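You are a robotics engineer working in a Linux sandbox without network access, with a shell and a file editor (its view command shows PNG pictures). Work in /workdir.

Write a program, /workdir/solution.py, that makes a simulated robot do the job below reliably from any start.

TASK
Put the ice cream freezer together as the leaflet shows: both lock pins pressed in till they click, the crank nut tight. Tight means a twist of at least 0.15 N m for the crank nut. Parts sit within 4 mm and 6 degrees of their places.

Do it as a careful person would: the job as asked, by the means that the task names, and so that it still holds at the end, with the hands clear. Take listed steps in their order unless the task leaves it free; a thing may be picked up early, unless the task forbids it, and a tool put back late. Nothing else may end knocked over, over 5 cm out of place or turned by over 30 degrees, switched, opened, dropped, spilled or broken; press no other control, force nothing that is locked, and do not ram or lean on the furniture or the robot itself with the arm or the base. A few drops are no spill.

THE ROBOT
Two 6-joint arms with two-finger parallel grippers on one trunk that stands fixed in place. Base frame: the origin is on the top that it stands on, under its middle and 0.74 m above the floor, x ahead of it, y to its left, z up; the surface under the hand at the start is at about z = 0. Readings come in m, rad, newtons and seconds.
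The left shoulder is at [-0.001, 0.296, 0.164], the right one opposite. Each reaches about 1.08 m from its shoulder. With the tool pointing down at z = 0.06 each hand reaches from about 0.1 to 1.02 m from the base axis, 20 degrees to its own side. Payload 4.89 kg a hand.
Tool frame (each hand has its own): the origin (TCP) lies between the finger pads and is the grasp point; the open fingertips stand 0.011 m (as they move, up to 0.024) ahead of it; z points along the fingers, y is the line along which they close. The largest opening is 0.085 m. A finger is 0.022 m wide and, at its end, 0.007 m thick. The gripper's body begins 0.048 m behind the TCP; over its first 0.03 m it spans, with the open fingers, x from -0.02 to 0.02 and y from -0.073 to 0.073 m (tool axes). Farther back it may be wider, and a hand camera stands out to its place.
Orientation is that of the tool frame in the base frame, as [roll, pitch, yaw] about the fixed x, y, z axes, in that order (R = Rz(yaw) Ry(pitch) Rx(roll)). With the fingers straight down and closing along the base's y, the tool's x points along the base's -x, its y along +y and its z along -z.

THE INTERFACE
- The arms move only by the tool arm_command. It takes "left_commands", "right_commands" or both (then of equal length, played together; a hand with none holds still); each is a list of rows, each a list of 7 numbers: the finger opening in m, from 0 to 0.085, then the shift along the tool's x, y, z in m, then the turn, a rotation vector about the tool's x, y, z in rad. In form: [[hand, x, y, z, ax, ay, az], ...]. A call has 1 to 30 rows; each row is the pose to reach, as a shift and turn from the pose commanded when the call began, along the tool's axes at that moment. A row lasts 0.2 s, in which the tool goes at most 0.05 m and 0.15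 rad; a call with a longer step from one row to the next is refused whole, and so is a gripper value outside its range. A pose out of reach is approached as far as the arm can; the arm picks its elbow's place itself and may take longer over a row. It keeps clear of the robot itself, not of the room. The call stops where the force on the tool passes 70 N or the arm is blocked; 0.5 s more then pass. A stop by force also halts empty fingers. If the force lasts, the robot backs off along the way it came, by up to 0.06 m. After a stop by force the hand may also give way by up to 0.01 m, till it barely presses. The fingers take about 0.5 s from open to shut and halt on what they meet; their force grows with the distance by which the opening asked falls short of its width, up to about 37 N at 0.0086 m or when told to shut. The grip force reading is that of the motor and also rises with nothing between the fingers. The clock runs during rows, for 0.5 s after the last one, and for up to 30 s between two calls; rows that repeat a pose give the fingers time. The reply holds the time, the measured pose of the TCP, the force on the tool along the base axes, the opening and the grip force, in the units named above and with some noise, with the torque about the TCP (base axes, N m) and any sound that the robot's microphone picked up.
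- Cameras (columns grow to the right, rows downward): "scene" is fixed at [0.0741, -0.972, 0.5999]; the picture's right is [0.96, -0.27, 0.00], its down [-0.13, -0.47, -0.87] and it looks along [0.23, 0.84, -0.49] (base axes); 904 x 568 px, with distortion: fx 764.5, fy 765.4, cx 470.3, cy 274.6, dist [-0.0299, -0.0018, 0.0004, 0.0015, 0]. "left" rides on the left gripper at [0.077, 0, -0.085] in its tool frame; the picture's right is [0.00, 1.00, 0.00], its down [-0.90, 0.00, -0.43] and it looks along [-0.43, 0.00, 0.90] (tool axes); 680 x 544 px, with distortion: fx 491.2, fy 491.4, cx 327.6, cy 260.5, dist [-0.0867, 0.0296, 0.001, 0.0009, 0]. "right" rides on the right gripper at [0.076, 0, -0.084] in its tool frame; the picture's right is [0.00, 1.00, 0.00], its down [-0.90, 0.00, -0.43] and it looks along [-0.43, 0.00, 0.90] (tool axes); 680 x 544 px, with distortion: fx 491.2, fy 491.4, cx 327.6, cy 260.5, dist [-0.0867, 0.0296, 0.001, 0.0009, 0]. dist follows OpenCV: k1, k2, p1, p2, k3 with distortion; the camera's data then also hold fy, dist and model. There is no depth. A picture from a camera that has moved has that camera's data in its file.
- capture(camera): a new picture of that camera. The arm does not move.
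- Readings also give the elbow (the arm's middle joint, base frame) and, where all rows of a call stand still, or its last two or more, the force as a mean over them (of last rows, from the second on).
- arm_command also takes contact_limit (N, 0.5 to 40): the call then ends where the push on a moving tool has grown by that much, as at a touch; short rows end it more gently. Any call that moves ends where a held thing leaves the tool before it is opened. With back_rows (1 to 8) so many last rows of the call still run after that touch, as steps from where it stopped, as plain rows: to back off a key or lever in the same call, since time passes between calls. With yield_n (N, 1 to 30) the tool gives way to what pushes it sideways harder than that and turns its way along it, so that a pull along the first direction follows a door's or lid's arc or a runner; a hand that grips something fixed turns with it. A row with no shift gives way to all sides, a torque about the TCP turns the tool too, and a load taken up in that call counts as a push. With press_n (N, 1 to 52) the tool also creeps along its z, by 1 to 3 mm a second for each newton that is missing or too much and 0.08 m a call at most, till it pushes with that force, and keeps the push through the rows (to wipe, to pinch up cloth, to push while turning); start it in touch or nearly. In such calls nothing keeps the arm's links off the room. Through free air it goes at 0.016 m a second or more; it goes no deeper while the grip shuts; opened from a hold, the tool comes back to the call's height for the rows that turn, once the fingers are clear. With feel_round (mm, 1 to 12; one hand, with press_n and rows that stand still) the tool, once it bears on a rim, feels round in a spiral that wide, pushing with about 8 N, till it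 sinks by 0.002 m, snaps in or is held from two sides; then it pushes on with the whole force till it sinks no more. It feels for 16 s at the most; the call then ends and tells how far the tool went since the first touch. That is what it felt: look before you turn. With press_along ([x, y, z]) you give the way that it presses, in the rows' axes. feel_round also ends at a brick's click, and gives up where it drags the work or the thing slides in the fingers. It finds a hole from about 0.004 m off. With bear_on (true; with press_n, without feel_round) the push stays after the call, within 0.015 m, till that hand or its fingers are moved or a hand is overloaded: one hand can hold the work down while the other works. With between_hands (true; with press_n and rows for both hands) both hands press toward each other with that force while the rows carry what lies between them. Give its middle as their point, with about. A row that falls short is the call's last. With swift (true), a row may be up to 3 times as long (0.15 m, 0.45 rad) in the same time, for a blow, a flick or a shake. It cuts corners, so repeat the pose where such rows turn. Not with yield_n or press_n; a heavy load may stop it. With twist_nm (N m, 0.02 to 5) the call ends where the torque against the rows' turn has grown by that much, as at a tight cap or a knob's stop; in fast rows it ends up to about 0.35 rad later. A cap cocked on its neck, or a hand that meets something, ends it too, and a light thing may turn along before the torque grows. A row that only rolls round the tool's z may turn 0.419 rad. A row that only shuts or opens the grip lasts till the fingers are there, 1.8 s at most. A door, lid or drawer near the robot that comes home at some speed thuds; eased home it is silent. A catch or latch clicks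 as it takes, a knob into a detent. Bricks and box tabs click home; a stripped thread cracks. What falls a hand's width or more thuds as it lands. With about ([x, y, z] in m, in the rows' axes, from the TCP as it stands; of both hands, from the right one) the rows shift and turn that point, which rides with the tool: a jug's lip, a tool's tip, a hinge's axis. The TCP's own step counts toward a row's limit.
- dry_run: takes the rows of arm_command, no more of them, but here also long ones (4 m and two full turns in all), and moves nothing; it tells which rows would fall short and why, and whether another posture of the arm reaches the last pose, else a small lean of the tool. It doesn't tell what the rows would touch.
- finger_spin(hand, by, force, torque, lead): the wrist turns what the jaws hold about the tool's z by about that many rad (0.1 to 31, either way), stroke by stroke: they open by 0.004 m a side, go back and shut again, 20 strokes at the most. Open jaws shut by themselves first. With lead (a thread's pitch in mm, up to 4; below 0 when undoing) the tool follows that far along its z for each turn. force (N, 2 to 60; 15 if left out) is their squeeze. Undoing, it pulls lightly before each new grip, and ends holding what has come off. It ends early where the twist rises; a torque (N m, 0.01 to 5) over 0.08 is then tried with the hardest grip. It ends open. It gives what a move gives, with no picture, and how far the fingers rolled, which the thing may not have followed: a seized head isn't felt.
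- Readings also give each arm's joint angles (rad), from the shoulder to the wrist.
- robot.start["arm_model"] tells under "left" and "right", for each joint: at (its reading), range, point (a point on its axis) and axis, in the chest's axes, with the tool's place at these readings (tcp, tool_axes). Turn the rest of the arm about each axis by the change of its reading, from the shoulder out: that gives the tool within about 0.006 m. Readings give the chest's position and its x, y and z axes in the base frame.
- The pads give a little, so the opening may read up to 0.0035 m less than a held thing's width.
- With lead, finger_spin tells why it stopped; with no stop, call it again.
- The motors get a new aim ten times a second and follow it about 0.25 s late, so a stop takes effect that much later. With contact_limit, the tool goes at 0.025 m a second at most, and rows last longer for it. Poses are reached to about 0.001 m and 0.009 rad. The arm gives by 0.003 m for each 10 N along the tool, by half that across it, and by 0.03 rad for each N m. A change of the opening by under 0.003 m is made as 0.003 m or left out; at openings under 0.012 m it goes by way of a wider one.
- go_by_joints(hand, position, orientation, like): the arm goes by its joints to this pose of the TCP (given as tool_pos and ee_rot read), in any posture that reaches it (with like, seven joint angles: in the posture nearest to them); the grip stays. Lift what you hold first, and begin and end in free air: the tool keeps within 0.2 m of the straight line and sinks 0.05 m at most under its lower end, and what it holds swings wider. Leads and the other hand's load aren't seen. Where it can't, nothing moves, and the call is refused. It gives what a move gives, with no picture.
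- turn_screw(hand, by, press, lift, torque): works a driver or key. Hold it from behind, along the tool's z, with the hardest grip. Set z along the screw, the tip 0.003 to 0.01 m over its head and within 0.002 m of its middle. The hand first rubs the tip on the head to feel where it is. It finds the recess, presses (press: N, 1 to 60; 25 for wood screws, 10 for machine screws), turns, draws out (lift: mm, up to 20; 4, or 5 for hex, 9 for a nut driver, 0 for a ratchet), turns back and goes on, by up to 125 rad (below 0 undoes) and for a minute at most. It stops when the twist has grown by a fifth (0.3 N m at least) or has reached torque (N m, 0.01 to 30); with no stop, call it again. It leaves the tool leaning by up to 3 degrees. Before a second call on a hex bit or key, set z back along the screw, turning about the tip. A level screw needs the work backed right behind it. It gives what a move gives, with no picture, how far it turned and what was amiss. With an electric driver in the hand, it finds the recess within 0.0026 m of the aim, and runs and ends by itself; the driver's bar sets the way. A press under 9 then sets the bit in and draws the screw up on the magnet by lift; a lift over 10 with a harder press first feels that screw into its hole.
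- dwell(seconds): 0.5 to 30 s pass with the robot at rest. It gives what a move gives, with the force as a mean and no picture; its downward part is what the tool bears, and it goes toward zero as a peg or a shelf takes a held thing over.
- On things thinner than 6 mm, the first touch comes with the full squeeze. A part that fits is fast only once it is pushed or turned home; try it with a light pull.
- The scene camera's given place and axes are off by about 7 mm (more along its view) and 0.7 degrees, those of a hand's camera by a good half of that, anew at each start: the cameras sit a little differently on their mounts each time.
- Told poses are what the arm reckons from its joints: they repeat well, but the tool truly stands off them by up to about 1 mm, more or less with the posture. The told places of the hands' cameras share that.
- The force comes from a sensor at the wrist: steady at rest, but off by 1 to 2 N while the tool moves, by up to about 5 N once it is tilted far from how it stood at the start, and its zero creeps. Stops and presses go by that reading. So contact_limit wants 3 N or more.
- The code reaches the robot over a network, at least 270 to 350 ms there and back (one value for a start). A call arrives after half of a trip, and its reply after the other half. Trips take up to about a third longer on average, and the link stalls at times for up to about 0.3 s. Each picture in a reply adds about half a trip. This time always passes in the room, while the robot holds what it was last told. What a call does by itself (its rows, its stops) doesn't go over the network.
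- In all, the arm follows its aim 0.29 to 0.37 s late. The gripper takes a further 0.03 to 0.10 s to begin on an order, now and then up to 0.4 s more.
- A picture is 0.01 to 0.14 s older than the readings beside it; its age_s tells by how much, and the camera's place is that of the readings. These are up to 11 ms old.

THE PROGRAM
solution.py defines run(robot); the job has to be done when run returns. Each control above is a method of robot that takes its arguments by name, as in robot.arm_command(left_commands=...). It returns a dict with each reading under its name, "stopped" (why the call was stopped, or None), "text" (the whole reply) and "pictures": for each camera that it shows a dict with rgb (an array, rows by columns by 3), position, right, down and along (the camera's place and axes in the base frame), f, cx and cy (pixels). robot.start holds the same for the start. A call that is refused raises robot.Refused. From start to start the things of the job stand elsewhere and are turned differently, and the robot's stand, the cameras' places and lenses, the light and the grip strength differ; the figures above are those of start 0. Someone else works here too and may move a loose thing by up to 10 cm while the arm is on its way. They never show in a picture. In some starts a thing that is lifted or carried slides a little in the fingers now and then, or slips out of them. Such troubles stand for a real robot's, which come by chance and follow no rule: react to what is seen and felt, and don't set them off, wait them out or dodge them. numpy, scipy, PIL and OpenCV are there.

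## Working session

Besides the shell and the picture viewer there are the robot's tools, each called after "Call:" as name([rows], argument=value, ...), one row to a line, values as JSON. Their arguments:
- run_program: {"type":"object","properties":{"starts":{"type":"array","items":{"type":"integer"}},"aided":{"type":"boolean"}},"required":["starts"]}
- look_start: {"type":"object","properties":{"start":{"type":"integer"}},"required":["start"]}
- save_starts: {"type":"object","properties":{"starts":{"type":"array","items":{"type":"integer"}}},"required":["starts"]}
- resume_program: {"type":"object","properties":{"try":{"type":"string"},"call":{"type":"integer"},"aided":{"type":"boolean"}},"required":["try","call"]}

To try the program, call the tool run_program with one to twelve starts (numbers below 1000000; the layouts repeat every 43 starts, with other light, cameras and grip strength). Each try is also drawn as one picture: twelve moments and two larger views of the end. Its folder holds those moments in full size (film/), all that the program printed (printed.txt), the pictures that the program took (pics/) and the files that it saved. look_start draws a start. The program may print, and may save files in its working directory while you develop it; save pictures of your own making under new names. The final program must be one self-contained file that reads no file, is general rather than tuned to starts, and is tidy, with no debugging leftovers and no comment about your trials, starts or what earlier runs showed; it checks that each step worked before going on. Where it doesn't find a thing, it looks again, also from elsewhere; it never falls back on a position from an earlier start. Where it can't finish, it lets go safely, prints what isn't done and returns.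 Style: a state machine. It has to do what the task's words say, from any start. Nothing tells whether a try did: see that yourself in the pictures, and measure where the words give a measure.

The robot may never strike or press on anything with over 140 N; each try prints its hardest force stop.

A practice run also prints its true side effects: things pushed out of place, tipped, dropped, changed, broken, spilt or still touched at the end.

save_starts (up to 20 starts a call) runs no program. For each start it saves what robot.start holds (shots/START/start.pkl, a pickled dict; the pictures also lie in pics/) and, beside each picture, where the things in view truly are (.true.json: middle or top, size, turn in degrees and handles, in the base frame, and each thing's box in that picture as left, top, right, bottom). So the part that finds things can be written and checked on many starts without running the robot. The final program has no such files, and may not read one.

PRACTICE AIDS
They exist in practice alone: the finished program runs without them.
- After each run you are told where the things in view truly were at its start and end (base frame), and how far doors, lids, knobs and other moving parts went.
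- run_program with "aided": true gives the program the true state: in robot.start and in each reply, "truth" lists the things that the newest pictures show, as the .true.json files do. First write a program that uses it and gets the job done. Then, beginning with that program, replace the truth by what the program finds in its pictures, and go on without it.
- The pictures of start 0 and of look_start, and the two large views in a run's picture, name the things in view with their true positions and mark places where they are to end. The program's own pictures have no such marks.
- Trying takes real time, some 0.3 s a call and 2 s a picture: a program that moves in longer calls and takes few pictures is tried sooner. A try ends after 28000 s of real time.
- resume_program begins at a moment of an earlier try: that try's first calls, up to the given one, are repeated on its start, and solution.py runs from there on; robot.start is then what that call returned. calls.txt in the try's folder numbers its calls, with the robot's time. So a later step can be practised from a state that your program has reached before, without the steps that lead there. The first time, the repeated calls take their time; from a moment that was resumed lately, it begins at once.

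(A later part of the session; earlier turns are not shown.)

```bash
cd /workdir && cat dev/show.sh; cat runs/041_start22/log.txt | cut -c1-220 | sed -n '1,400p' | grep -n -v '^\s*$' | awk 'NR>60' | head -330
```

```text
#!/bin/sh
# short view of a dev run's log
grep -v "press_n': 11" /workdir/runs/$1*/log.txt | grep -v "sight_freezer\|check_seat\|^\[recover\|^\[insert\|^\[pick\|^\[press\|^\[carry\|^\[set_down\|sight_held\|touch; the\|: in place" | cut -c1-${2:-130}
61:[set_down #202-207 t434 cpu0] 
62:SET_DOWN: something lies where the dasher was to be put
63:[recover #207-207 t434 cpu0] 
64:[survey #207-231 t475 cpu12] 
65:   #232 sight_held sher:(-13.9,-2.9,44.0) t2.1/3 y-9.5 0.25/137 0.31/136 0.34/153 d[0. 0. 0.] r[ 0. -0.  0.]
66:[carry #231-232 t475 cpu0] dasher l* 0>-2 c0.2 at [0.359 0.405 0.303]
67:   #235 sight_held sher:(-14.7,-2.5,44.4) t0.3/4 y-9.0 0.27/136 0.29/130 0.32/125 d[0. 0. 0.] r[ 0. -0.  0.]
68:   #237 l {'contact_limit': 5} z210.4 F[0.5, 0.0, -0.2] Tz0.01 w0.0076  row 4 (left hand): touch; the comman
69:[set_down #232-237 t493 cpu0] 
70:SET_DOWN: something lies where the dasher was to be put
71:[recover #237-237 t493 cpu0] 
72:[survey #237-261 t534 cpu11] 
73:   #262 sight_held sher:(-12.2,-1.6,44.1) t1.7/2 y-9.8 0.25/137 0.31/137 0.32/126 d[0. 0. 0.] r[ 0. -0.  0.]
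74:[carry #261-262 t534 cpu0] dasher l* 0>-2 c0.2 at [0.36  0.404 0.3  ]
75:   #265 sight_held sher:(-12.9,-2.4,47.8) t0.1/3 y-8.9 0.25/136 0.28/121 0.28/122 d[0. 0. 0.] r[ 0. -0.  0.]
76:   #267 l {'contact_limit': 5} z213.8 F[0.7, 0.1, -0.8] Tz0.0 w0.0076  row 3 (left hand): touch; the comman
77:[set_down #262-267 t551 cpu0] 
78:SET_DOWN: something lies where the dasher was to be put
79:[recover #267-267 t551 cpu0] 
80:   #269 l {} z348.2 F[-0.1, 0.2, -0.1] Tz-0.01 w0.0  row 6 (left hand): the held thing left the tool; the commanded pose is now the measu
81:[survey #267-269 t553 cpu0] 
82:SURVEY: the dasher slipped out of the fingers
83:[recover #269-275 t561 cpu0] 
84:[survey #275-330 t686 cpu77] 
85:[choose #330-330 t686 cpu11] dasher l* 0>1 c4.2 at [0.499 0.395 0.043]
86:   #333 confirm sher:(1.1,-0.3,-2.4) t100.7/101 y45.6 0.59/101
87:   #337 confirm sher:(1.1,-0.3,-2.4) t100.7/101 y45.6 0.39/88
88:[pick #330-337 t725 cpu1] 
89:PICK: the dasher has moved
90:[recover #337-337 t725 cpu0] 
91:not found: dasher
92:not found: dasher
93:[survey #337-394 t858 cpu72] 
94:[choose #394-394 t858 cpu0] dasher l* 0>159 c4.2 at [0.5   0.395 0.04 ]
95:CHOOSE: the dasher is not found
96:[recover #394-394 t858 cpu0] 
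97:[survey #394-444 t1003 cpu71] 
98:[choose #444-444 t1003 cpu12] dasher l* 0>1 c4.2 at [0.499 0.395 0.043]
99:   #447 confirm sher:(0.6,-0.4,-1.3) t100.7/101 y45.8 0.57/97
100:   #451 confirm sher:(0.6,-0.4,-1.3) t100.7/101 y45.8 0.37/89
101:[pick #444-451 t1042 cpu0] 
102:PICK: the dasher has moved
103:[recover #451-451 t1042 cpu0] 
104:not found: dasher
105:[survey #451-504 t1164 cpu72] 
106:[choose #504-504 t1164 cpu0] dasher l* 0>159 c4.2 at [0.5   0.395 0.041]
107:CHOOSE: the dasher is not found
108:Not done: dasher, lid, bridge, lock pin, lock pin, bush, crank, crank nut
109:[give_up #504-504 t1164 cpu0] 
110:[finish #504-504 t1164 cpu0] 
```

```bash
cd /workdir && head -62 runs/041_start22/log.txt | cut -c1-200; cat src/a_geometry.py src/b_parts.py
```

```text
[survey #0-26 t44 cpu18] 
[choose #26-26 t44 cpu0] cream can l 0>0 c0.6 at [ 0.45   0.122 -0.   ]
   #29 confirm  can:(-0.0,0.3,0.0) t0.0/0 0.85/96
   #33 confirm  can:(0.2,0.2,-0.7) t0.0/0 0.71/107
[pick #26-42 t84 cpu0] 
   #43 sight_held  can:(0.4,-0.3,-0.1) t0.5/1 0.71/73 0.72/73 0.72/73 d[-1.1  1.1  0.1] r[-0.2  0.1 -0.2]
[carry #42-43 t84 cpu0] cream can l 0>0 c0.6 at [0.451 0.122 0.074]
   #48 sight_freezer tub:(0.6,0.5,-0.4) t0.0/0 y-0.4 0.81/83
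   #51 sight_held  can:(0.6,0.4,-0.2) t0.2/0 0.79/72 0.79/72 0.79/72 d[-0.3  0.4  1.1] r[-0.1 -0.2  0. ]
   #51 sight_freezer tub:(0.7,0.3,-0.6) t0.0/0 y-0.4 0.73/168
   #61 l {'contact_limit': 6} z140.3 F[0.1, -0.2, -1.7] Tz0.0 w0.0036  row 6 (left hand): touch; the comman
   #65 check_seat  can:(0.3,-0.6,-0.7) t0.2/0 z15.3 0.85/103
cream can: in place
[insert #43-65 t118 cpu1] 
[choose #65-65 t118 cpu0] dasher l 0>0 c0.2 at [0.469 0.302 0.   ]
   #68 confirm sher:(-0.3,-0.5,0.1) t0.0/0 y0.8 0.65/132
   #72 confirm sher:(0.5,-0.1,-0.1) t0.0/0 y0.5 0.63/186
[pick #65-79 t139 cpu0] 
   #80 sight_held sher:(-0.0,0.9,49.7) t0.1/2 y0.5 0.27/140 0.29/141 0.29/141 d[0. 0. 0.] r[ 0. -0. -0.]
[carry #79-80 t139 cpu0] dasher l 0>0 c0.2 at [0.469 0.302 0.075]
   #83 sight_freezer tub:(0.3,0.4,-0.2) t0.0/0 y-0.2  can:(-0.2,-0.2,-0.3) t0.2/0 0.67/183 0.67/96
   #86 sight_held sher:(-0.0,0.1,51.3) t2.0/2 y1.5 0.38/135 0.38/141 0.35/118 d[ 3.8  0.8 -0.7] r[-0.5  1.7 -1.6]
   #86 sight_freezer tub:(0.3,0.4,-0.1) t0.0/0 y-0.2  can:(-0.2,-0.1,-0.1) t0.2/0 0.70/394 0.72/186
   #91 l {'contact_limit': 6} z235.2 F[-0.2, -0.2, 0.1] Tz0.01 w0.0076  row 25 (left hand): touch; the comma
   #92 l {'press_n': 9, 'feel_round': 4} z235.0 F[-1.5, 0.9, 7.4] Tz0.0 w0.0076  
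the dasher sticks 51 mm above its place
   #96 sight_held sher:(0.7,0.6,49.5) t0.2/2 y-0.6 0.34/136 0.36/137 0.43/133 d[0. 0. 0.] r[ 0. -0.  0.]
   #96 sight_freezer tub:(0.6,-0.1,-0.6) t0.0/0 y-0.4  can:(0.1,0.4,-0.3) t0.2/0 0.70/386 0.70/188
   #102 l {'contact_limit': 6} z234.9 F[0.4, -0.6, 0.6] Tz0.0 w0.0076  row 25 (left hand): touch; the comma
   #103 l {'press_n': 9, 'feel_round': 4} z234.0 F[0.1, 1.7, 6.2] Tz-0.01 w0.0076  
the dasher sticks 50 mm above its place
   #107 sight_held sher:(0.1,0.4,48.6) t0.1/1 y-6.5 0.35/134 0.38/130 0.37/140 d[0. 0. 0.] r[ 0. -0.  0.]
   #107 sight_freezer tub:(0.4,-0.1,-0.8) t0.0/0 y-0.2  can:(0.7,0.7,-0.5) t0.2/0 0.62/393 0.54/190
   #113 l {'contact_limit': 6} z234.0 F[0.2, -0.4, 0.9] Tz0.0 w0.0076  row 25 (left hand): touch; the comma
   #114 l {'press_n': 9, 'feel_round': 4} z233.3 F[-1.6, 0.0, 7.5] Tz-0.01 w0.0076  
the dasher sticks 49 mm above its place
[insert #80-117 t253 cpu2] 
INSERT: the dasher does not go in
[recover #117-117 t253 cpu0] 
[survey #117-141 t296 cpu14] 
   #142 sight_held sher:(0.7,-0.1,48.7) t2.1/3 y-10.7 0.22/135 0.27/137 0.28/142 d[0. 0. 0.] r[ 0. -0.  0.]
[carry #141-142 t296 cpu0] dasher l* 0>-2 c0.2 at [0.36  0.404 0.302]
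   #145 sight_held sher:(-2.5,0.5,53.7) t0.3/1 y-10.3 0.22/130 0.26/130 0.29/136 d[0. 0. 0.] r[ 0. -0.  0.]
   #147 l {'contact_limit': 5} z218.0 F[1.4, -0.1, 0.3] Tz0.02 w0.0076  row 3 (left hand): touch; the comman
[set_down #142-147 t314 cpu0] 
SET_DOWN: something lies where the dasher was to be put
[recover #147-147 t314 cpu0] 
[survey #147-171 t355 cpu12] 
   #172 sight_held sher:(-20.7,-3.3,55.2) t1.6/9 y-9.9 0.16/133 0.24/134 0.29/121 d[0. 0. 0.] r[ 0. -0.  0.]
[carry #171-172 t355 cpu0] dasher l* 0>-2 c0.2 at [0.362 0.404 0.301]
   #175 sight_held sher:(-17.1,-3.4,54.6) t0.8/7 y-9.4 0.23/136 0.27/134 0.26/119 d[0. 0. 0.] r[ 0. -0.  0.]
   #177 l {'contact_limit': 5} z211.1 F[0.7, 0.6, 0.6] Tz0.02 w0.0076  row 6 (left hand): touch; the comman
[set_down #172-177 t373 cpu0] 
SET_DOWN: something lies where the dasher was to be put
[recover #177-177 t373 cpu0] 
[survey #177-201 t416 cpu12] 
   #202 sight_held sher:(-15.1,-2.7,44.2) t2.1/4 y-8.8 0.24/133 0.28/133 0.40/152 d[0. 0. 0.] r[ 0. -0.  0.]
[carry #201-202 t416 cpu0] dasher l* 0>-2 c0.2 at [0.36  0.405 0.302]
   #205 sight_held sher:(-16.2,-2.9,44.4) t0.1/5 y-8.8 0.24/133 0.31/136 0.33/124 d[0. 0. 0.] r[ 0. -0.  0.]
   #207 l {'contact_limit': 5} z210.8 F[0.2, -0.1, 0.0] Tz0.0 w0.0076  row 4 (left hand): touch; the comman
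[set_down #202-207 t434 cpu0] 
SET_DOWN: something lies where the dasher was to be put
"""Assemble the ice cream freezer with two arms and their hand cameras.

The parts are known as simple solids with edges and colours. These models are
matched to pictures, both on the table and in the fingers, and they also serve
to keep the arms clear of everything. The job itself is the state machine in
the class Job. Lengths are in metres, except in the part models (millimetres).
"""
import copy
import itertools
from dataclasses import dataclass, field, replace
from enum import Enum
from functools import cached_property

import cv2
import numpy as np
from scipy import ndimage
from scipy.sparse.csgraph import dijkstra
from scipy.spatial.transform import Rotation

MM = 1e-3
DEG = np.pi / 180
UP = np.array([0.0, 0.0, 1.0])


class Trouble(Exception):
    """A step did not go as it should."""


class NoWay(Trouble):
    """An arm cannot get to where it should."""


class Lost(Trouble):
    """A thing is not where it should be."""


# --------------------------------------------------------------------- frames

def frame(position=(0, 0, 0), turn=(0, 0, 0)):
    """A 4 x 4 pose from a position and a rotation vector."""
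    pose = np.eye(4)
    pose[:3, :3] = cv2.Rodrigues(np.array(turn, float))[0]
    pose[:3, 3] = position
    return pose


def shift(x=0.0, y=0.0, z=0.0):
    return frame((x, y, z))


def yawed(angle):
    return frame(turn=(0, 0, angle))


def pitched(angle):
    return frame(turn=(0, angle, 0))


def inverse(pose):
    return np.linalg.inv(pose)


def mapped(pose, points):
    """Points given in a frame, as seen from outside it."""
    return np.asarray(points) @ pose[:3, :3].T + pose[:3, 3]


def turn_of(pose):
    return Rotation.from_matrix(pose[:3, :3]).as_rotvec()


def heading(pose):
    """The turn of a pose about the vertical, read from its y axis."""
    return np.arctan2(-pose[0, 1], pose[1, 1])


def lean(pose):
    """The angle between a pose's z axis and the vertical."""
    return np.arccos(np.clip(pose[2, 2], -1, 1))


def wrapped(angle, period=2 * np.pi):
    return (angle + period / 2) % period - period / 2


def unit(vectors):
    return vectors / np.maximum(np.linalg.norm(vectors, axis=-1, keepdims=True), 1e-12)


def ramp(value, zero, one):
    return np.clip((value - zero) / (one - zero), 0, 1)


def blend(first, last, share):
    """The pose a share of the way along the straight line between two poses."""
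    step = inverse(first) @ last
    return first @ frame(step[:3, 3] * share, turn_of(step) * share)


HAND_DOWN = pitched(np.pi)


# --------------------------------------------------------------------- solids

@dataclass(eq=False)
class Solid:
    """A box with these half sizes or, with a hole radius, a ring about its z axis."""
    pose: np.ndarray
    half: np.ndarray
    hole: float = None

    def placed(self, pose):
        return Solid(pose @ self.pose, self.half, self.hole)

    def local(self, points):
        return (points - self.pose[:3, 3]) @ self.pose[:3, :3]

    def distance(self, points):
        """Signed distance of points from the surface."""
        p = self.local(points)
        if self.hole is None:
            excess = np.abs(p) - self.half
        else:
            radius = np.hypot(p[:, 0], p[:, 1])
            across = radius - self.half[0]
            if self.hole:
                across = np.maximum(across, self.hole - radius)
            excess = np.stack([across, np.abs(p[:, 2]) - self.half[2]], 1)
        return np.linalg.norm(np.maximum(excess, 0), axis=1) + np.minimum(excess.max(1), 0)

    def hides(self, eye, points):
        """Which points the solid hides from the eye; grazing rays pass."""
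        start = self.local(eye)
        way = self.local(points) - start
        way[np.abs(way) < 1e-9] = 1e-9
        half = self.half - 0.3 * MM
        ends = np.stack([(-half - start) / way, (half - start) / way])
        near = np.maximum(ends.min(0).max(1), 0)
        far = np.minimum(ends.max(0).min(1), 1 - 1.2 * MM / np.linalg.norm(way, axis=1))
        if self.hole is None:
            return near < far
        closest = -(way[:, :2] @ start[:2]) / (way[:, :2] ** 2).sum(1)
        least, first, last = (np.linalg.norm(start[:2] + way[:, :2] * t[:, None], axis=1)
                              for t in (np.clip(closest, near, far), near, far))
        return (near < far) & (least < half[0]) & (np.maximum(first, last) > self.hole + 0.3 * MM)

    def skin(self, step):
        """Points on the surface, about a step apart."""
        x, y, z = (np.linspace(-h, h, int(np.ceil(2 * h / step)) + 1) for h in self.half)
        if self.hole is None:
            points = np.stack(np.meshgrid(x, y, z), -1).reshape(-1, 3)
            points = points[(np.abs(points) > self.half - 1e-9).any(1)]
        else:
            angles = np.linspace(0, 2 * np.pi, max(12, 3 * len(x)), endpoint=False)
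            points = np.array([(self.half[0] * np.cos(a), self.half[0] * np.sin(a), h)
                               for a in angles for h in z])
        return mapped(self.pose, points)


def box(x0, x1, y0, y1, z0, z1):
    """A box between these bounds (mm)."""
    low, high = np.array([x0, y0, z0]) * MM, np.array([x1, y1, z1]) * MM
    return Solid(frame((low + high) / 2), np.abs(high - low) / 2)


def ring(radius, z0, z1, hole=0, x=0):
    """An upright cylinder, perhaps with a bore (mm)."""
    return Solid(shift(x * MM, 0, (z0 + z1) / 2 * MM),
                 np.array([radius, radius, (z1 - z0) / 2]) * MM, hole * MM)


def rod(start, end, radius):
    """A cylinder between two points (m)."""
    start, end = np.asarray(start, float), np.asarray(end, float)
    way = unit(end - start)
    axis = np.cross(UP, way) + (1e-9, 0, 0)
    pose = frame((start + end) / 2, unit(axis) * np.arccos(np.clip(way[2], -1, 1)))
    return Solid(pose, np.array([radius, radius, np.linalg.norm(end - start) / 2]), 0.0)


def placed(solids, pose):
    return [solid.placed(pose) for solid in solids]


def gaps(solids, points, horizon=0.12):
    """Distance of each point from the nearest solid, as far as the horizon."""
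    flat = points.reshape(-1, 3)
    result = np.full(len(flat), horizon)
    low, high = flat.min(0) - horizon, flat.max(0) + horizon
    for solid in solids:
        middle, reach = solid.pose[:3, 3], np.abs(solid.pose[:3, :3]) @ solid.half
        if (middle + reach > low).all() and (middle - reach < high).all():
            near = np.flatnonzero((np.abs(flat - middle) < reach + horizon).all(1))
            result[near] = np.minimum(result[near], solid.distance(flat[near]))
    return result.reshape(points.shape[:-1])


def hidden(solids, eye, points):
    """Which points lie behind any of the solids, seen from the eye."""
    result = np.zeros(len(points), bool)
    sight = unit(points - eye)
    for solid in solids:
        way = solid.pose[:3, 3] - eye
        spare = way @ way - solid.half @ solid.half
        near = np.flatnonzero(~result & (sight @ way > (np.sqrt(spare) if spare > 0 else -np.inf)))
        if len(near):
            result[near] = solid.hides(eye, points[near])
    return result


# ---------------------------------------------------------------- part models

def circle(radius, z, count, x=0, y=0):
    """Points and tangents of a level circle (mm)."""
    angles = (np.arange(count) + 0.5) * 2 * np.pi / count
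    cos, sin, zero = np.cos(angles), np.sin(angles), np.zeros(count)
    points = np.stack([x + radius * cos, y + radius * sin, z + zero], 1)
    return points * MM, np.stack([-sin, cos, zero], 1)


def line(start, end, count):
    """Points and tangents of a straight edge (mm)."""
    start, end = np.array(start, float), np.array(end, float)
    shares = (np.arange(count)[:, None] + 0.5) / count
    return (start + (end - start) * shares) * MM, np.tile(unit(end - start), (count, 1))


def fourfold(start, end, count):
    """A straight edge with its mirror images in x and y."""
    signs = [np.array([x, y, 1]) for x in (1, -1) for y in (1, -1)]
    return [line(sign * start, sign * end, count) for sign in signs]


def lobes(z, count):
    """The outline of the nut's knob with its eight lobes."""
    def at(angles):
        radius = 14.4 - 0.52 * np.cos(8 * angles)
        return np.stack([radius * np.cos(angles), radius * np.sin(angles), z + 0 * angles], 1) * MM
    angles = (np.arange(count) + 0.5) * 2 * np.pi / count
    return at(angles), unit(at(angles + 0.01) - at(angles - 0.01))


def silhouette(bar, eye, rounding=0.8 * MM):
    """Points and tangents of the outline that an unturned box with rounded edges shows to the eye."""
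    middle, half = bar.pose[:3, 3], bar.half - rounding
    points, tangents = [np.empty((0, 3))], [np.empty((0, 3))]
    for axis, signs in itertools.product(range(3), itertools.product((1, -1), repeat=2)):
        outward, tangent = np.insert(signs, axis, 0), np.eye(3)[axis]
        sight = eye - middle - outward * half
        if np.delete(sight * outward, axis).prod() < 0:
            normal = unit(np.cross(tangent, sight))
            count = int(np.sqrt(half[axis] / MM) * 1.3)
            along = (2 * np.arange(count)[:, None] + 1 - count) / count * half[axis] * tangent
            points.append(middle + outward * half + np.sign(normal @ outward) * rounding * normal + along)
            tangents.append(np.tile(tangent, (count, 1)))
    return np.vstack(points), np.vstack(tangents)


def spots(*curves):
    return np.vstack([points for points, _ in curves])


@dataclass(eq=False)
class Model:
    """What a kind of thing looks like, in its own frame with z up from its foot."""
    name: str
    solids: list
    edges: list                                  # sharp edges
    colours: dict                                # points that show each colour
    flanks: list = field(default_factory=list)   # round walls: x, r0, z0, r1, z1, count
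    bars: list = field(default_factory=list)     # boxes with rounded edges
    period: float = 2 * np.pi                    # its symmetry about z; 0 if round
    rests: tuple = ((0, 0),)                     # ways to lie: lean (degrees), height (mm), perhaps a roll
    falls: tuple = ()                            # further ways to lie, after a fall
    fallen_colours: dict = None                  # for those, if the other colours do not suit

    @cached_property
    def radius(self):
        return np.linalg.norm(self.outline(UP)[0][:, :2], axis=1).max()

    @property
    def small(self):
        return self.radius < 0.03

    @staticmethod
    def resting(tilt, height, roll=0):
        return shift(z=height * MM) @ pitched(tilt * DEG) @ yawed(roll * DEG)

    def ways_to_lie(self, upset):
        return self.rests + self.falls * upset

    def colours_in(self, rest):
        return self.fallen_colours if self.fallen_colours and rest in self.falls else self.colours

    def outline(self, eye):
        """Points and tangents of the edges, with the outlines of flanks and bars as seen from the eye."""
        curves = self.edges + [silhouette(bar, eye) for bar in self.bars]
        for x, r0, z0, r1, z1, count in self.flanks:
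            dx, dy, dz = eye / MM - (x, 0, z0)
            cosine = (r0 + (r1 - r0) / (z1 - z0) * dz) / max(np.hypot(dx, dy), 1e-6)
            if abs(cosine) < 0.9:
                for angle in np.arctan2(dy, dx) + np.arccos(cosine) * np.array([1, -1]):
                    cos, sin = np.cos(angle), np.sin(angle)
                    curves.append(line((x + r0 * cos, r0 * sin, z0),
                                       (x + r1 * cos, r1 * sin, z1), count))
        return np.vstack([c[0] for c in curves]), np.vstack([c[1] for c in curves])


TUB = Model(
    'tub',
    solids=[ring(83, 0, 16), ring(86, 16, 55, 74), ring(90, 55, 100, 78), ring(93.2, 100, 134.8, 82)]
    + [part for s in (1, -1) for part in (
        box(86 * s, 113.8 * s, -21, 21, 132, 175.7), box(88 * s, 99 * s, -12, 12, 85, 132),
        box(86 * s, 114 * s, 17, 21.7, 176, 186.4), box(86 * s, 114 * s, -21.7, -17, 176, 186.4))],
    edges=[circle(93.2, 134.8, 48), circle(83.7, 134.8, 48), circle(4.5, 175.7, 16, 100),
           circle(4.5, 175.7, 16, -100), *fourfold((113.8, 1, 175.7), (113.8, 15, 175.7), 4),
           *fourfold((86, 1, 175.7), (86, 15, 175.7), 4), *fourfold((88, 21.7, 186.4), (112, 21.7, 186.4), 6)],
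    colours={'wood': spots(circle(88.5, 135, 28))[[1, 2, 3, 5, 8, 10, 11, 12, 15, 16, 17, 19, 22, 24, 25, 26]],
             'green': spots(*fourfold((90, 10, 176), (110, 10, 176), 3))},
    period=np.pi)

CAN = Model(
    'cream can',
    solids=[ring(45.9, 0, 4), ring(45.9, 4, 128, 42.7)],
    edges=[circle(45.9, 128, 48), circle(42.7, 128, 48), circle(45.7, 0.5, 32)],
    flanks=[(0, 45.9, 10, 45.9, 120, 8)],
    colours={'edged': spots(circle(44.5, 128, 24)), 'not edged': spots(circle(28, 128, 8), circle(62, 128, 8))},
    period=0, falls=((90, 46),),
    fallen_colours={'edged': spots(*(line((0, y, 0), (0, y, 128), 6) for y in (-46, 46)),
                                   *([part[4:12] for part in circle(45.5, z, 16)] for z in (0, 128))),
                    'not edged': spots(*(line((0, y, 0), (0, y, 128), 3) for y in (-75, 75)),
                                       *(line((-33, y, 20), (-33, y, 108), 3) for y in (-31, 31)),
                                       *(line((-30, -40, z), (-30, 40, z), 3) for z in (-25, 153)))})

BLADES = [box(-41, 41, -3.3, 3.3, 0, 9.8), box(-3.3, 3.3, -40.8, 40.8, 0, 9.8),
          box(-1.9, 1.9, -27.7, 27.7, 28.5, 37.5), box(-1.9, 1.9, -27.7, 27.7, 60.5, 69.8),
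          box(29, 41, -3.2, 3.2, 9, 91.5), box(-41, -29, -3.2, 3.2, 9, 91.5), box(-39.7, 39.7, -2.6, 2.6, 92.3, 99.7)]

DASHER = Model(
    'dasher',
    solids=[ring(5.9, 0, 184.6), ring(3.9, 184.6, 207.7)] + BLADES,
    edges=[circle(3, 207.7, 16), circle(5.3, 184.6, 12)],
    flanks=[(0, 5.9, 104, 5.9, 182, 14), (0, 3.9, 187, 3.9, 206, 8)],
    bars=BLADES,
    colours={'edged': spots(line((0, 0, 100), (0, 0, 205), 6), line((-40, 0, 96), (40, 0, 96), 6),
                            line((0, -28, 66), (0, 28, 66), 4), line((0, -41, 7), (0, 41, 7), 4)),
             'not edged': spots(circle(30, 190, 8), circle(68, 50, 8))},
    period=np.pi, falls=((100, 38.2, 60), (100, 38.2, -60)))

LID = Model(
    'lid',
    solids=[ring(49.9, 0, 8, 47), ring(49.9, 8, 12, 6.6), ring(15.7, 12, 29.9, 6.6)],
    edges=[circle(49.9, 12, 48), circle(49.9, 0, 48), circle(15.7, 29.9, 32), circle(6.6, 29.9, 24)],
    flanks=[(0, 15.8, 13, 15.8, 29, 4)],
    colours={'blue': spots(circle(42, 12, 16), circle(11, 30, 4)), 'not blue': spots(circle(62, 12, 12))},
    period=0)

BRIDGE = Model(
    'bridge',
    solids=[box(20, 114, -16, 16, 0, 11.9), box(-114, -20, -16, 16, 0, 11.9), ring(24.9, 0, 17.4, 10.5),
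            box(24, 80, -3, 3, 12, 17), box(-80, -24, -3, 3, 12, 17)],
    edges=[*fourfold((28, 15.9, 11.9), (112, 15.9, 11.9), 10), *fourfold((28, 15.9, 0), (112, 15.9, 0), 6),
           *fourfold((113.9, 1, 11.9), (113.9, 15, 11.9), 4), circle(24.9, 17.4, 32), circle(10.5, 17.4, 24),
           circle(5.2, 11.9, 16, 100), circle(5.2, 11.9, 16, -100)],
    colours={'green': spots(*fourfold((25, 10, 12), (112, 10, 12), 5), circle(19, 18, 8))},
    period=np.pi)

PIN = Model(
    'lock pin',
    solids=[ring(2.1, -25, -21), ring(4, -21, 0), ring(8.9, 0, 2.7), ring(10.9, 2.7, 15.2), ring(7, 15.2, 19.5)],
    edges=[circle(6.4, 19.4, 20), circle(10.9, 15.2, 28), circle(10.9, 2.7, 28), circle(8.9, -0.1, 20),
           circle(2.1, -25.1, 8)],
    flanks=[(0, 10.9, 3.5, 10.9, 14.5, 6), (0, 4, -20, 4, -1, 10), (0, 10.9, 15.2, 6.4, 19.4, 3)],
    colours={'red': spots(circle(6, 5, 4), circle(6, 14, 4))},
    period=0, rests=((90, 11),), falls=((132, 18.2), (180, 19.5)))

BUSH = Model(
    'bush',
    solids=[ring(9.6, 0, 14.4, 6.4), ring(14.9, 14.4, 23, 6.4)],
    edges=[circle(14.5, 23, 36), circle(6.4, 23, 24), circle(14.9, 14.4, 36), circle(9.1, 0, 24),
           circle(6.4, 0, 24)],
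    flanks=[(0, 14.9, 15, 14.9, 22, 5), (0, 9.6, 2, 9.6, 13.5, 5)],
    colours={'brass': spots(circle(10, 15, 12)), 'not brass': spots(circle(28, 15, 12))},
    period=0, rests=((0, 0), (180, 23), (69, 8.7), (90, 15)))

LEVER = box(10, 85, -7.8, 7.8, 0.3, 8.3)

CRANK = Model(
    'crank',
    solids=[ring(12.6, 0, 14.1, 4.2), LEVER, ring(11.6, 8, 45, x=75), ring(7.5, 45, 52, x=75)],
    edges=[circle(12.6, 14.1, 36), circle(12.6, 0, 24), circle(4.2, 14.1, 20), circle(7, 52, 16, 75)],
    flanks=[(0, 12.6, 1, 12.6, 13, 4), (75, 11.4, 20, 11.8, 42, 4)],
    bars=[LEVER],
    colours={'green': spots(circle(9, 12, 6), line((15, 0, 6), (55, 0, 6), 6)),
             'not green': spots(circle(4, 45, 4, 75), circle(4, 8, 2, -22))},
    falls=((90, 12.6, 90), (90, 12.6, -90)))

NUT = Model(
    'crank nut',
    solids=[ring(8.7, 0, 12.9), ring(14.1, 12.9, 22), ring(7, 22, 24)],
    edges=[lobes(22, 64), lobes(12.9, 64), circle(8.7, 0, 20)],
    flanks=[(0, 8.7, 1, 8.7, 10, 3)],
    colours={'dark': spots(circle(8, 17, 8)), 'not dark': spots(circle(26, 17, 12))},
    period=np.pi / 4, falls=((68, 8), (90, 14.1), (180, 24)))

HOLDER = Model(
    'pin holder',
    solids=[box(-90, 90, -25, 25, 0, 30)],
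    edges=[*fourfold((2, 25, 30), (88, 25, 30), 8), *fourfold((90, 2, 30), (90, 23, 30), 4),
           *fourfold((2, 25, 0), (88, 25, 0), 4), circle(5.5, 30, 16)],
    colours={'brown': spots(*fourfold((0, 19, 30), (95, 19, 30), 5))},
    period=np.pi)


def on_panel(across, up):
    """A point of the leaflet's slanted face, from its lower edge's middle (mm)."""
    return across, -97 + up * np.cos(61 * DEG), 3 + up * np.sin(61 * DEG)


LEAFLET = Model(
    'leaflet',
    solids=[box(-210, 210, 0, 306, -8, 0).placed(frame(np.array(on_panel(0, 0)) * MM, (61 * DEG, 0, 0))),
            box(-210, 210, -60, 97, 0, 4), box(-150, 150, 20, 97, 0, 150)],
    edges=[*(line(on_panel(x, 5), on_panel(x, 300), 20) for x in (-209.5, 209.5)),
           *(line(on_panel(-195, up), on_panel(195, up), 24) for up in (1.5, 98, 186, 274)),
           *(line(on_panel(x, 102), on_panel(x, 270), 12) for x in (-100, 0, 100)),
           *(line(on_panel(x, 14), on_panel(x, 94), 6) for x in (-100, 50))],
    colours={'edged': MM * np.array([on_panel(*place) for place in (
                 (-25, 50), (125, 50), (-150, 55), (-50, 128), (50, 128), (150, 128), (-50, 220), (50, 220),
                 *((across, 6) for across in range(-180, 181, 60)))]),
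             'not edged': MM * np.array([on_panel(*place) for place in (
                 (-78, 50), (27, 50), (68, 30), (185, 30), (-13, 155), (18, 155), (-13, 225), (118, 250))])})

FINGERS = Model(
    'open fingers',
    solids=[],
    edges=[edge for y in (-42.55, 42.55) for edge in (
        line((10.9, y * 1.035, 7.86), (10.9, y, 7.86), 4), line((8, y, 11.2), (-8, y, 11.2), 10),
        line((-10.9, y, 6), (-10.9, y, -23), 16))],
    colours={})
```

```bash
cd /workdir && cat src/c_arm.py src/d_motion.py
```

```text
# ----------------------------------------------------------------------- room

@dataclass(eq=False)
class Thing:
    model: Model
    pose: np.ndarray

    @property
    def position(self):
        return self.pose[:3, 3]

    @property
    def lying(self):
        return abs(self.pose[2, 2]) < 0.7

    @property
    def bearing(self):
        """Its turn about the vertical; that of its axis if it is lying."""
        return np.arctan2(self.pose[1, 2], self.pose[0, 2]) if self.lying else heading(self.pose)

    @property
    def rest(self):
        """The way to lie that is nearest to its pose."""
        return min(self.model.rests + self.model.falls, key=lambda rest: (
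            abs(rest[0] * DEG - lean(self.pose)), -self.model.resting(*rest)[2, :3] @ self.pose[2, :3]))

    @property
    def fallen(self):
        return self.rest in self.model.falls

    def solids(self):
        return placed(self.model.solids, self.pose)

    def skin(self):
        return np.vstack([solid.skin(0.004) for solid in self.solids()])

    def outline(self, eye):
        points, tangents = self.model.outline(mapped(inverse(self.pose), eye))
        return mapped(self.pose, points), tangents @ self.pose[:3, :3].T


def carried(before, after, pose):
    """A pose that has come along with a thing, as far as the thing's symmetry lets one tell."""
    model = before.model
    if before.lying or model.period < np.pi:
        axis = np.cross(before.pose[:3, 2], after.pose[:3, 2])
        turn = unit(axis) * np.arccos(np.clip(before.pose[:3, 2] @ after.pose[:3, 2], -1, 1))
    else:
        turn = UP * wrapped(heading(after.pose) - heading(before.pose), model.period)
    return frame(after.position, turn) @ frame(-before.position) @ pose


def displacement(before, after):
    """How far any edge of a thing has moved."""
    points = before.outline(UP)[0]
    return np.linalg.norm(mapped(carried(before, after, np.eye(4)), points) - points, axis=1).max()


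class Room:
    """Everything that the arms have to keep clear of."""
    POLE = [ring(52, 0, 42), box(-105, 72, -32, 32, 0, 107), rod((0, 0, 0.1), (-0.14, 0, 0.64), 0.019),
            box(-330, -30, -90, 90, 620, 950)]

    def __init__(self):
        self.things = []
        self.arms = []
        self.left_wall, self.front_wall = 560, 720
        self.unseen = [box(140, 790, -700, 640, 0, 70), box(285, 790, -700, 640, 0, 275),
                       box(150, 285, -100, 640, 0, 215)]

    def solids(self, without=()):
        return [solid for thing in self.things if thing not in without for solid in thing.solids()]

    def obstacles(self, without=()):
        walls = [box(-900, 1200, self.left_wall, 1200, 0, 1500),
                 box(self.front_wall, 1200, -1200, 1200, 0, 330)]
        return walls + self.unseen + self.solids(without)

    def all_of(self, model):
        return [thing for thing in self.things if thing.model is model]


# ------------------------------------------------------------ an arm's geometry

OPEN = 0.085
PAD = 0.011
LINK_RADII = np.array([62, 60, 54, 58, 42, 42, 42, 42]) * MM
LINK_POINTS = [0, 4, 12, 4, 12, 5, 4, 5]


def fingertip(width):
    """How far the fingertips stand ahead of the TCP at an opening."""
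    return 0.0109 + np.sqrt(0.057 ** 2 - (width / 2 - 0.0052) ** 2) - np.sqrt(0.057 ** 2 - 0.0373 ** 2)


def hand_balls(width):
    """Balls (x, y, z, radius) that cover the gripper and its camera, in the tool frame."""
    tip, pad, spread = fingertip(width) / MM, width / 2 / MM, width / OPEN
    joint = np.array([pad + 25.7, tip - 51])
    knuckle = np.array([55 + 7 * spread, -63 - 24 * spread])
    side = [(x, pad + y, tip - z, 0) for x in (-11, -4, 4, 11) for y in (0, 7.5) for z in (0, 7, 16, 30)]
    for x in (-1, 1):
        side += [(7 * x, pad + 8.5, tip - 13, 5), (7 * x, pad + 14, tip - 30, 7), (13 * x, *joint, 8),
                 (13 * x, *(joint + (13, -77)) / 2, 7), (20 * x, 25, -48, 0), (20 * x, 4, -48, 0),
                 (10 * x, 4, -48, 0)]
    side += [(0, *knuckle, 14), (0, *(joint + knuckle) / 2, 14), (0, 22, -74, 26), (0, 1, -48, 0)]
    body = [(0, 0, -92, 42), (50, 0, -115, 28), (85, 0, -102, 36)]
    return np.vstack([side, np.array(side) * (1, -1, 1, 1), body]) * MM


def hand_solids(width):
    """The gripper and its camera as boxes, in the tool frame."""
    tip, pad = fingertip(width) / MM, width / 2 / MM
    return [box(-38, 38, -40, 40, -142, -78), box(-20, 20, -70, 70, -95, -48)] + [
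        part for s in (1, -1) for part in (
            box(-11.3, 11.3, s * pad, s * (pad + 8), tip - 38, tip + 0.3),
            box(-14, 14, s * (pad + 5), s * (pad + 14), tip - 38, tip - 5),
            box(-14, 14, s * (pad + 5), s * (pad + 24), tip - 45, tip - 19),
            box(-21, 21, s * (pad / 2 + 4), s * (pad + 35), -52, tip - 41))]


def link_gaps(points, links, radii):
    """Distance of points (n, k, 3) from the nearest of some capsules (n, m, 2, 3)."""
    result = np.inf
    for (start, end), radius in zip(links.transpose(1, 2, 0, 3), radii):
        way, offsets = (end - start)[:, None], points - start[:, None]
        share = np.clip((offsets * way).sum(-1) / (way * way).sum(-1), 0, 1)
        result = np.minimum(result, np.linalg.norm(offsets - share[..., None] * way, axis=-1) - radius)
    return result


class Linkage:
    """Kinematics of one arm with its elbow up, for many postures at once."""

    def __init__(self, start, name):
        model = start['arm_model'][name]
        self.side = 1 if name == 'left' else -1
        self.shoulder = np.array(model['point'][0]) + start['chest position']
        self.limits = np.delete(np.array(model['range']), 2, 0) + (0.07, -0.07)
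        self.limits[2], self.limits[4] = (0.4, 2.74), (0.4, 2.7)

    def compass(self, bearing):
        """Level unit vectors: ahead along the arm, to its left, and toward its wrist's side."""
        ahead = np.stack([np.cos(bearing), np.sin(bearing), 0 * bearing], 1)
        left = np.cross(UP, ahead)
        return ahead, left, -self.side * left

    def chain(self, joints):
        """The tool poses (n, 4, 4) and the links' axes (n, 8, 2, 3) for postures (n, 6)."""
        pan, lift, bend, nod, swing, roll = np.atleast_2d(joints).T[:, :, None]
        ahead, left, inward = self.compass(-self.side * pan[:, 0])
        shoulder = self.shoulder + 0 * ahead
        elbow = shoulder + 0.007 * inward + 0.425 * (np.sin(lift) * ahead + np.cos(lift) * UP)
        first = elbow + 0.392 * (np.sin(lift + bend) * ahead + np.cos(lift + bend) * UP)
        out = np.cos(lift + bend - nod) * ahead - np.sin(lift + bend - nod) * UP
        second = first + 0.127 * inward
        third = second + 0.1 * out
        z = np.sin(swing) * np.cross(left, out) + np.cos(swing) * inward
        x = self.side * np.sin(roll) * np.cross(z, out) - np.cos(roll) * out
        tools = np.tile(np.eye(4), (len(x), 1, 1))
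        tools[:, :3] = np.stack([x, np.cross(z, x), z, third + 0.242 * z], 2)
        links = [(shoulder * (1, 1, 0), shoulder + 0.02 * UP),
                 (shoulder + 0.038 * inward, shoulder + 0.158 * inward),
                 (shoulder + 0.138 * inward, elbow + 0.131 * inward),
                 (elbow + 0.02 * inward, elbow + 0.14 * inward), (elbow, first),
                 (first - 0.013 * inward, second), (second - 0.01 * out, third),
                 (third - 0.02 * z, third + 0.12 * z)]
        return tools, np.array(links).transpose(2, 0, 1, 3)

    def solve(self, tools):
        """The postures (n, 6) for tool poses; NaN where there is none."""
        tools = np.reshape(tools, (-1, 4, 4))
        x, z = tools[:, :3, 0], tools[:, :3, 2]
        wrist = tools[:, :3, 3] - 0.242 * z - self.shoulder
        with np.errstate(invalid='ignore', divide='ignore'):
            bearing = (np.arctan2(wrist[:, 1], wrist[:, 0])
                       + self.side * np.arcsin(0.134 / np.hypot(wrist[:, 0], wrist[:, 1])))
            ahead, left, inward = self.compass(bearing)
            swing = np.arccos((z * inward).sum(1))
            out = unit(np.cross(z, left))
            dip = np.arctan2(-out[:, 2], (out * ahead).sum(1))
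            far, high = (wrist * ahead).sum(1) - 0.1 * np.cos(dip), wrist[:, 2] + 0.1 * np.sin(dip)
            bend = np.arccos((far ** 2 + high ** 2 - 0.425 ** 2 - 0.392 ** 2) / (2 * 0.425 * 0.392))
            lift = np.arctan2(far, high) - np.arctan2(0.392 * np.sin(bend), 0.425 + 0.392 * np.cos(bend))
            roll = np.arctan2(self.side * (x * np.cross(z, out)).sum(1), -(x * out).sum(1))
        joints = np.stack([-self.side * bearing, lift, bend, lift + bend - dip, swing, roll], 1)
        joints[~((joints > self.limits[:, 0]) & (joints < self.limits[:, 1])).all(1)] = np.nan
        return joints


# --------------------------------------------------------------------- motion

STIFFNESS = 2400    # N per m
TRAVEL_GAPS = np.array([0.02, 0.0])
JOINT_COSTS = np.array([0.5, 0.6, 0.45, 0.3, 0.25, 0.15])
CAMERA = frame((0.0768, 0, -0.0845), (0, -0.4457, 0)) @ yawed(np.pi / 2)
CAMERA_BODY = box(30, 115, -32, 32, -140, -72)


def eased(rows):
    """Shares of a way worth so many rows at full speed, starting and ending gently."""
    count = int(np.ceil(rows)) + 2
    speeds = np.minimum(np.minimum(np.arange(count) + 1, count - np.arange(count)), 3)
    return np.cumsum(speeds) / speeds.sum()


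def rows_between(poses, step=0.035):
    """How many rows at full speed a way through these poses is worth."""
    shifts = np.linalg.norm(np.diff(poses[:, :3, 3], axis=0), axis=1)
    cosines = ((poses[1:, :3, :3] * poses[:-1, :3, :3]).sum((1, 2)) - 1) / 2
    return max(shifts.max() / step, np.arccos(min(cosines.min(), 1)) / 0.11) * len(shifts)


def shortest_way(nodes, clear):
    """The shortest chain from the first posture to the second whose straight links are clear."""
    lengths = np.linalg.norm((nodes[:, None] - nodes) * JOINT_COSTS, axis=2)
    costs, checked = lengths + 0.15, set()
    for _ in range(200):
        before = dijkstra(costs, indices=0, return_predecessors=True)[1]
        if before[1] < 0:
            break
        path = [1]
        while path[0] != 0:
            path.insert(0, before[path[0]])
        for edge in zip(path, path[1:]):
            count = int(lengths[edge] / 0.01) + 2
            if edge not in checked and not clear(np.linspace(*nodes[list(edge)], count)).all():
                costs[edge] = costs[edge[::-1]] = np.inf
                break
            checked.add(edge)
        else:
            return nodes[path]
    return None


class Arm:
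    """One arm: where it is, what it holds, and its ways of moving with care."""

    def __init__(self, robot, name, room):
        self.robot, self.name, self.room = robot, name, room
        self.linkage = Linkage(robot.start, name)
        self.chance = np.random.default_rng(0)
        self.mount = CAMERA
        self.opening = OPEN
        self.held = self.hold = None
        self.read(robot.start)
        room.arms.append(self)

    @property
    def partner(self):
        return next(arm for arm in self.room.arms if arm is not self)

    def read(self, reply):
        self.tool = frame(reply[self.name + '_tool_pos'],
                          Rotation.from_euler('xyz', reply[self.name + '_ee_rot']).as_rotvec())
        self.joints = np.delete(reply[self.name + '_joint angles'], 2)
        self.width = reply[self.name + '_width']
        self.force = np.array(reply[self.name + '_ft_force'])
        self.torque = np.array(reply[self.name + '_torque'])
        if self.held:
            self.held.pose = self.tool @ self.hold

    def take(self, thing):
        self.held, self.hold = thing, inverse(self.tool) @ thing.pose

    @property
    def load(self):
        """The solids of what is held, in the tool frame."""
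        return placed(self.held.model.solids, self.hold) if self.held else []

    def solids(self, joints=None, camera=True):
        """The arm and its hand as solids, as it stands or in another posture."""
        tools, links = self.linkage.chain(self.joints if joints is None else joints)
        ends = unit(links[0, :, 1] - links[0, :, 0]) * LINK_RADII[:, None] * 0.9
        rods = [rod(start - end_cap, end + end_cap, radius)
                for (start, end), end_cap, radius in zip(links[0], ends, LINK_RADII)]
        return rods + placed(hand_solids(self.width) + [CAMERA_BODY] * camera,
                             self.tool if joints is None else tools[0])

    def clearances(self, joints, width, load=(), without=(), partner=None):
        """For postures, the least gaps (n, 2): to the room, and to spare from the robot itself.

        The load lists solids that ride with the tool; partner is the other arm's posture.
        """
        result = np.full((len(joints), 2), -1.0)
        valid = ~np.isnan(joints).any(1)
        if not valid.any():
            return result
        tools, links = self.linkage.chain(joints[valid])
        balls = np.vstack([hand_balls(width)] + [
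            np.pad(solid.skin(0.014), ((0, 0), (0, 1))) for solid in load])
        hand = balls[:, :3] @ tools[:, :3, :3].transpose(0, 2, 1) + tools[:, None, :3, 3]
        spine = np.concatenate([
            np.linspace(links[:, link, 0], links[:, link, 1], count, axis=1)
            for link, count in enumerate(LINK_POINTS)], 1)
        points = np.concatenate([hand, spine], 1)
        radii = np.r_[balls[:, 3], np.repeat(LINK_RADII, LINK_POINTS) + 0.008]
        table = points[..., 2] + np.clip(5 * points[..., 2], 0, 0.008) * (radii == 0)
        room = np.minimum(gaps(self.room.obstacles(without), points), table) - radii
        own = link_gaps(hand, links[:, :3], LINK_RADII[:3]) - balls[:, 3] - 0.04
        other = self.partner.solids(partner)
        others = np.minimum(gaps(Room.POLE + other[4:], points) - 0.015, gaps(other[:4], points) - 0.033) - radii
        result[valid] = np.stack([room.min(1), np.minimum(own.min(1), others.min(1))], 1)
        return result

    def present_clearances(self, joints):
        return self.clearances(joints, self.width, self.load, [self.held])

    def detours(self, ends):
        """Postures worth passing through on the way between two others."""
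        tools = self.linkage.chain(ends)[0]
        outward = unit((tools[:, :3, 3] - self.linkage.shoulder) * (1, 1, 0))
        lifted = self.linkage.solve([frame(way * out + UP * rise) @ tool for tool, way in zip(tools, outward)
                                     for out in (0, 0.08) for rise in (0.06, 0.14, 0.24, 0.34)])
        shares = self.chance.random((50, 1))
        mixed = ends[0] + (ends[1] - ends[0]) * shares
        dip = (mixed[:, 1] + mixed[:, 2] - mixed[:, 3]) * self.chance.random(50)
        mixed[:, 0] += self.chance.normal(0, 0.3, 50)
        mixed[:, 1] = self.chance.uniform(-0.6, 0.5, 50)
        mixed[:, 2] = self.chance.uniform(1.25, 1.95, 50) - mixed[:, 1]
        mixed[:, 3] = mixed[:, 1] + mixed[:, 2] - dip
        limits = self.linkage.limits
        return np.vstack([lifted[~np.isnan(lifted).any(1)], np.clip(mixed, limits[:, 0], limits[:, 1])])

    def route(self, goal):
        """Postures from here to a goal posture that are joined by clear, straight joint moves.

        Near its ends the way may be as tight as they are; it has to widen from there.
        """
        ends = np.array([self.joints, goal])
        places = self.linkage.chain(ends)[0][:, :3, 3]
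        at_ends = self.present_clearances(ends) - 3 * MM
        if at_ends[1, 0] < -4 * MM:
            raise NoWay(f'the {self.name} arm has no room at its goal')
        for widening, enough in ((0.1, TRAVEL_GAPS), (0.02, (0.01, -0.01)), (0, (0.005, -0.02))):
            def clear(joints):
                away = np.linalg.norm(self.linkage.chain(joints)[0][:, None, :3, 3] - places, axis=2)
                needed = np.minimum((at_ends + widening * away[..., None]).min(1), enough)
                return (self.present_clearances(joints) >= needed).all(1)
            nodes = self.detours(ends)
            way = shortest_way(np.vstack([ends, nodes[clear(nodes)]]), clear)
            if way is not None:
                return way
        raise NoWay(f'the {self.name} arm finds no clear way')

    def rows(self, poses):
        steps = inverse(self.tool) @ poses
        return [[self.opening, *step[:3, 3].tolist(), *turn_of(step).tolist()] for step in steps]

    def command(self, rows, **options):
        """Play rows; the reply updates both arms."""
        reply = self.robot.arm_command(**{self.name + '_commands': rows}, **options)
        for arm in self.room.arms:
            arm.read(reply)
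        if self.held and 'left the tool' in (reply['stopped'] or ''):
            name, self.held = self.held.model.name, None
            raise Lost(f'the {name} slipped out of the fingers')
        return reply

    def follow(self, poses, **options):
        """Go through poses, a row each, if they are within reach."""
        rows = self.rows(poses)
        if 'every row is in reach' not in self.robot.dry_run(**{self.name + '_commands': rows})['text']:
            raise NoWay(f'the {self.name} arm would fall short')
        reply = self.command(rows, **options)
        if reply['stopped'] and not options:
            raise Trouble(f'the {self.name} arm was stopped: {reply["stopped"]}')
        return reply

    def travel(self, goal):
        """Go to a tool pose or a posture, round everything that is in the way."""
        joints = goal if goal.ndim == 1 else self.linkage.solve(goal)[0]
        if np.isnan(joints).any():
            raise NoWay(f'the {self.name} arm cannot reach its goal')
        if np.abs(joints - self.joints).max() < 0.02:
            return
        for node in self.route(joints)[1:]:
            rows = rows_between(self.linkage.chain(np.linspace(self.joints, node, 12))[0])
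            pieces = int(rows // 24) + 1
            for end in np.linspace(self.joints, node, pieces + 1)[1:]:
                postures = self.joints + (end - self.joints) * eased(rows / pieces)[:, None]
                self.follow(self.linkage.chain(postures)[0])

    def slide(self, goal, step=0.02, **options):
        """Go straight to a tool pose; tells whether a touch stopped it on the way."""
        rows = rows_between(np.array([self.tool, goal]), step)
        shares = eased(min(rows, 27))
        return bool(self.follow(np.array([blend(self.tool, goal, s) for s in shares]), **options)['stopped'])

    def settle(self, goal, tolerance=0.35 * MM):
        """Go straight to a tool pose and make up for what is missed."""
        if rows_between(np.array([self.tool, goal]), 0.02) > 0.15:
            self.slide(goal)
        for _ in range(2):
            if np.linalg.norm((goal - self.tool)[:3, 3]) > tolerance:
                self.command(self.rows([goal] * 2))

    def grip(self, opening):
        """Open or shut the fingers and wait till they are there."""
        self.opening = float(opening)
        self.command([[self.opening] + [0] * 6] * 2)

    def roll(self, angle, back=0.0, **options):
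        """Turn the tool about its own axis, after drawing it back a little."""
        turns = np.linspace(0, angle, int(abs(angle) / 0.35) + 2)
        self.command([[self.opening, 0, 0, -back, 0, 0, turn] for turn in turns], **options)

    def relax(self):
        """Give way till the hand no longer bears down on anything."""
        for _ in range(3):
            if self.force[2] > 4:
                self.command(self.rows([shift(z=(self.force[2] - 1) / STIFFNESS) @ self.tool] * 2))

    def back_off(self, distance):
        """Draw the hand back along its fingers."""
        self.slide(self.tool @ shift(z=-distance))

    def parks(self):
        """Postures in which the arm stands drawn in and high, the handiest first."""
        postures = np.array([[pan, -0.45, 1.6, 1.15, np.pi / 2, pan / 2]
                             for pan in (-0.4, -0.15, 0.05, -1.0, -1.5, 0.5)])
        room = self.present_clearances(postures)[:, 0]
        return postures[room >= min(TRAVEL_GAPS[0], room.max())]

    def park(self):
        self.travel(self.parks()[0])

    def look(self):
        return View(self.robot.capture(camera=self.name)['pictures'][self.name], self)
```

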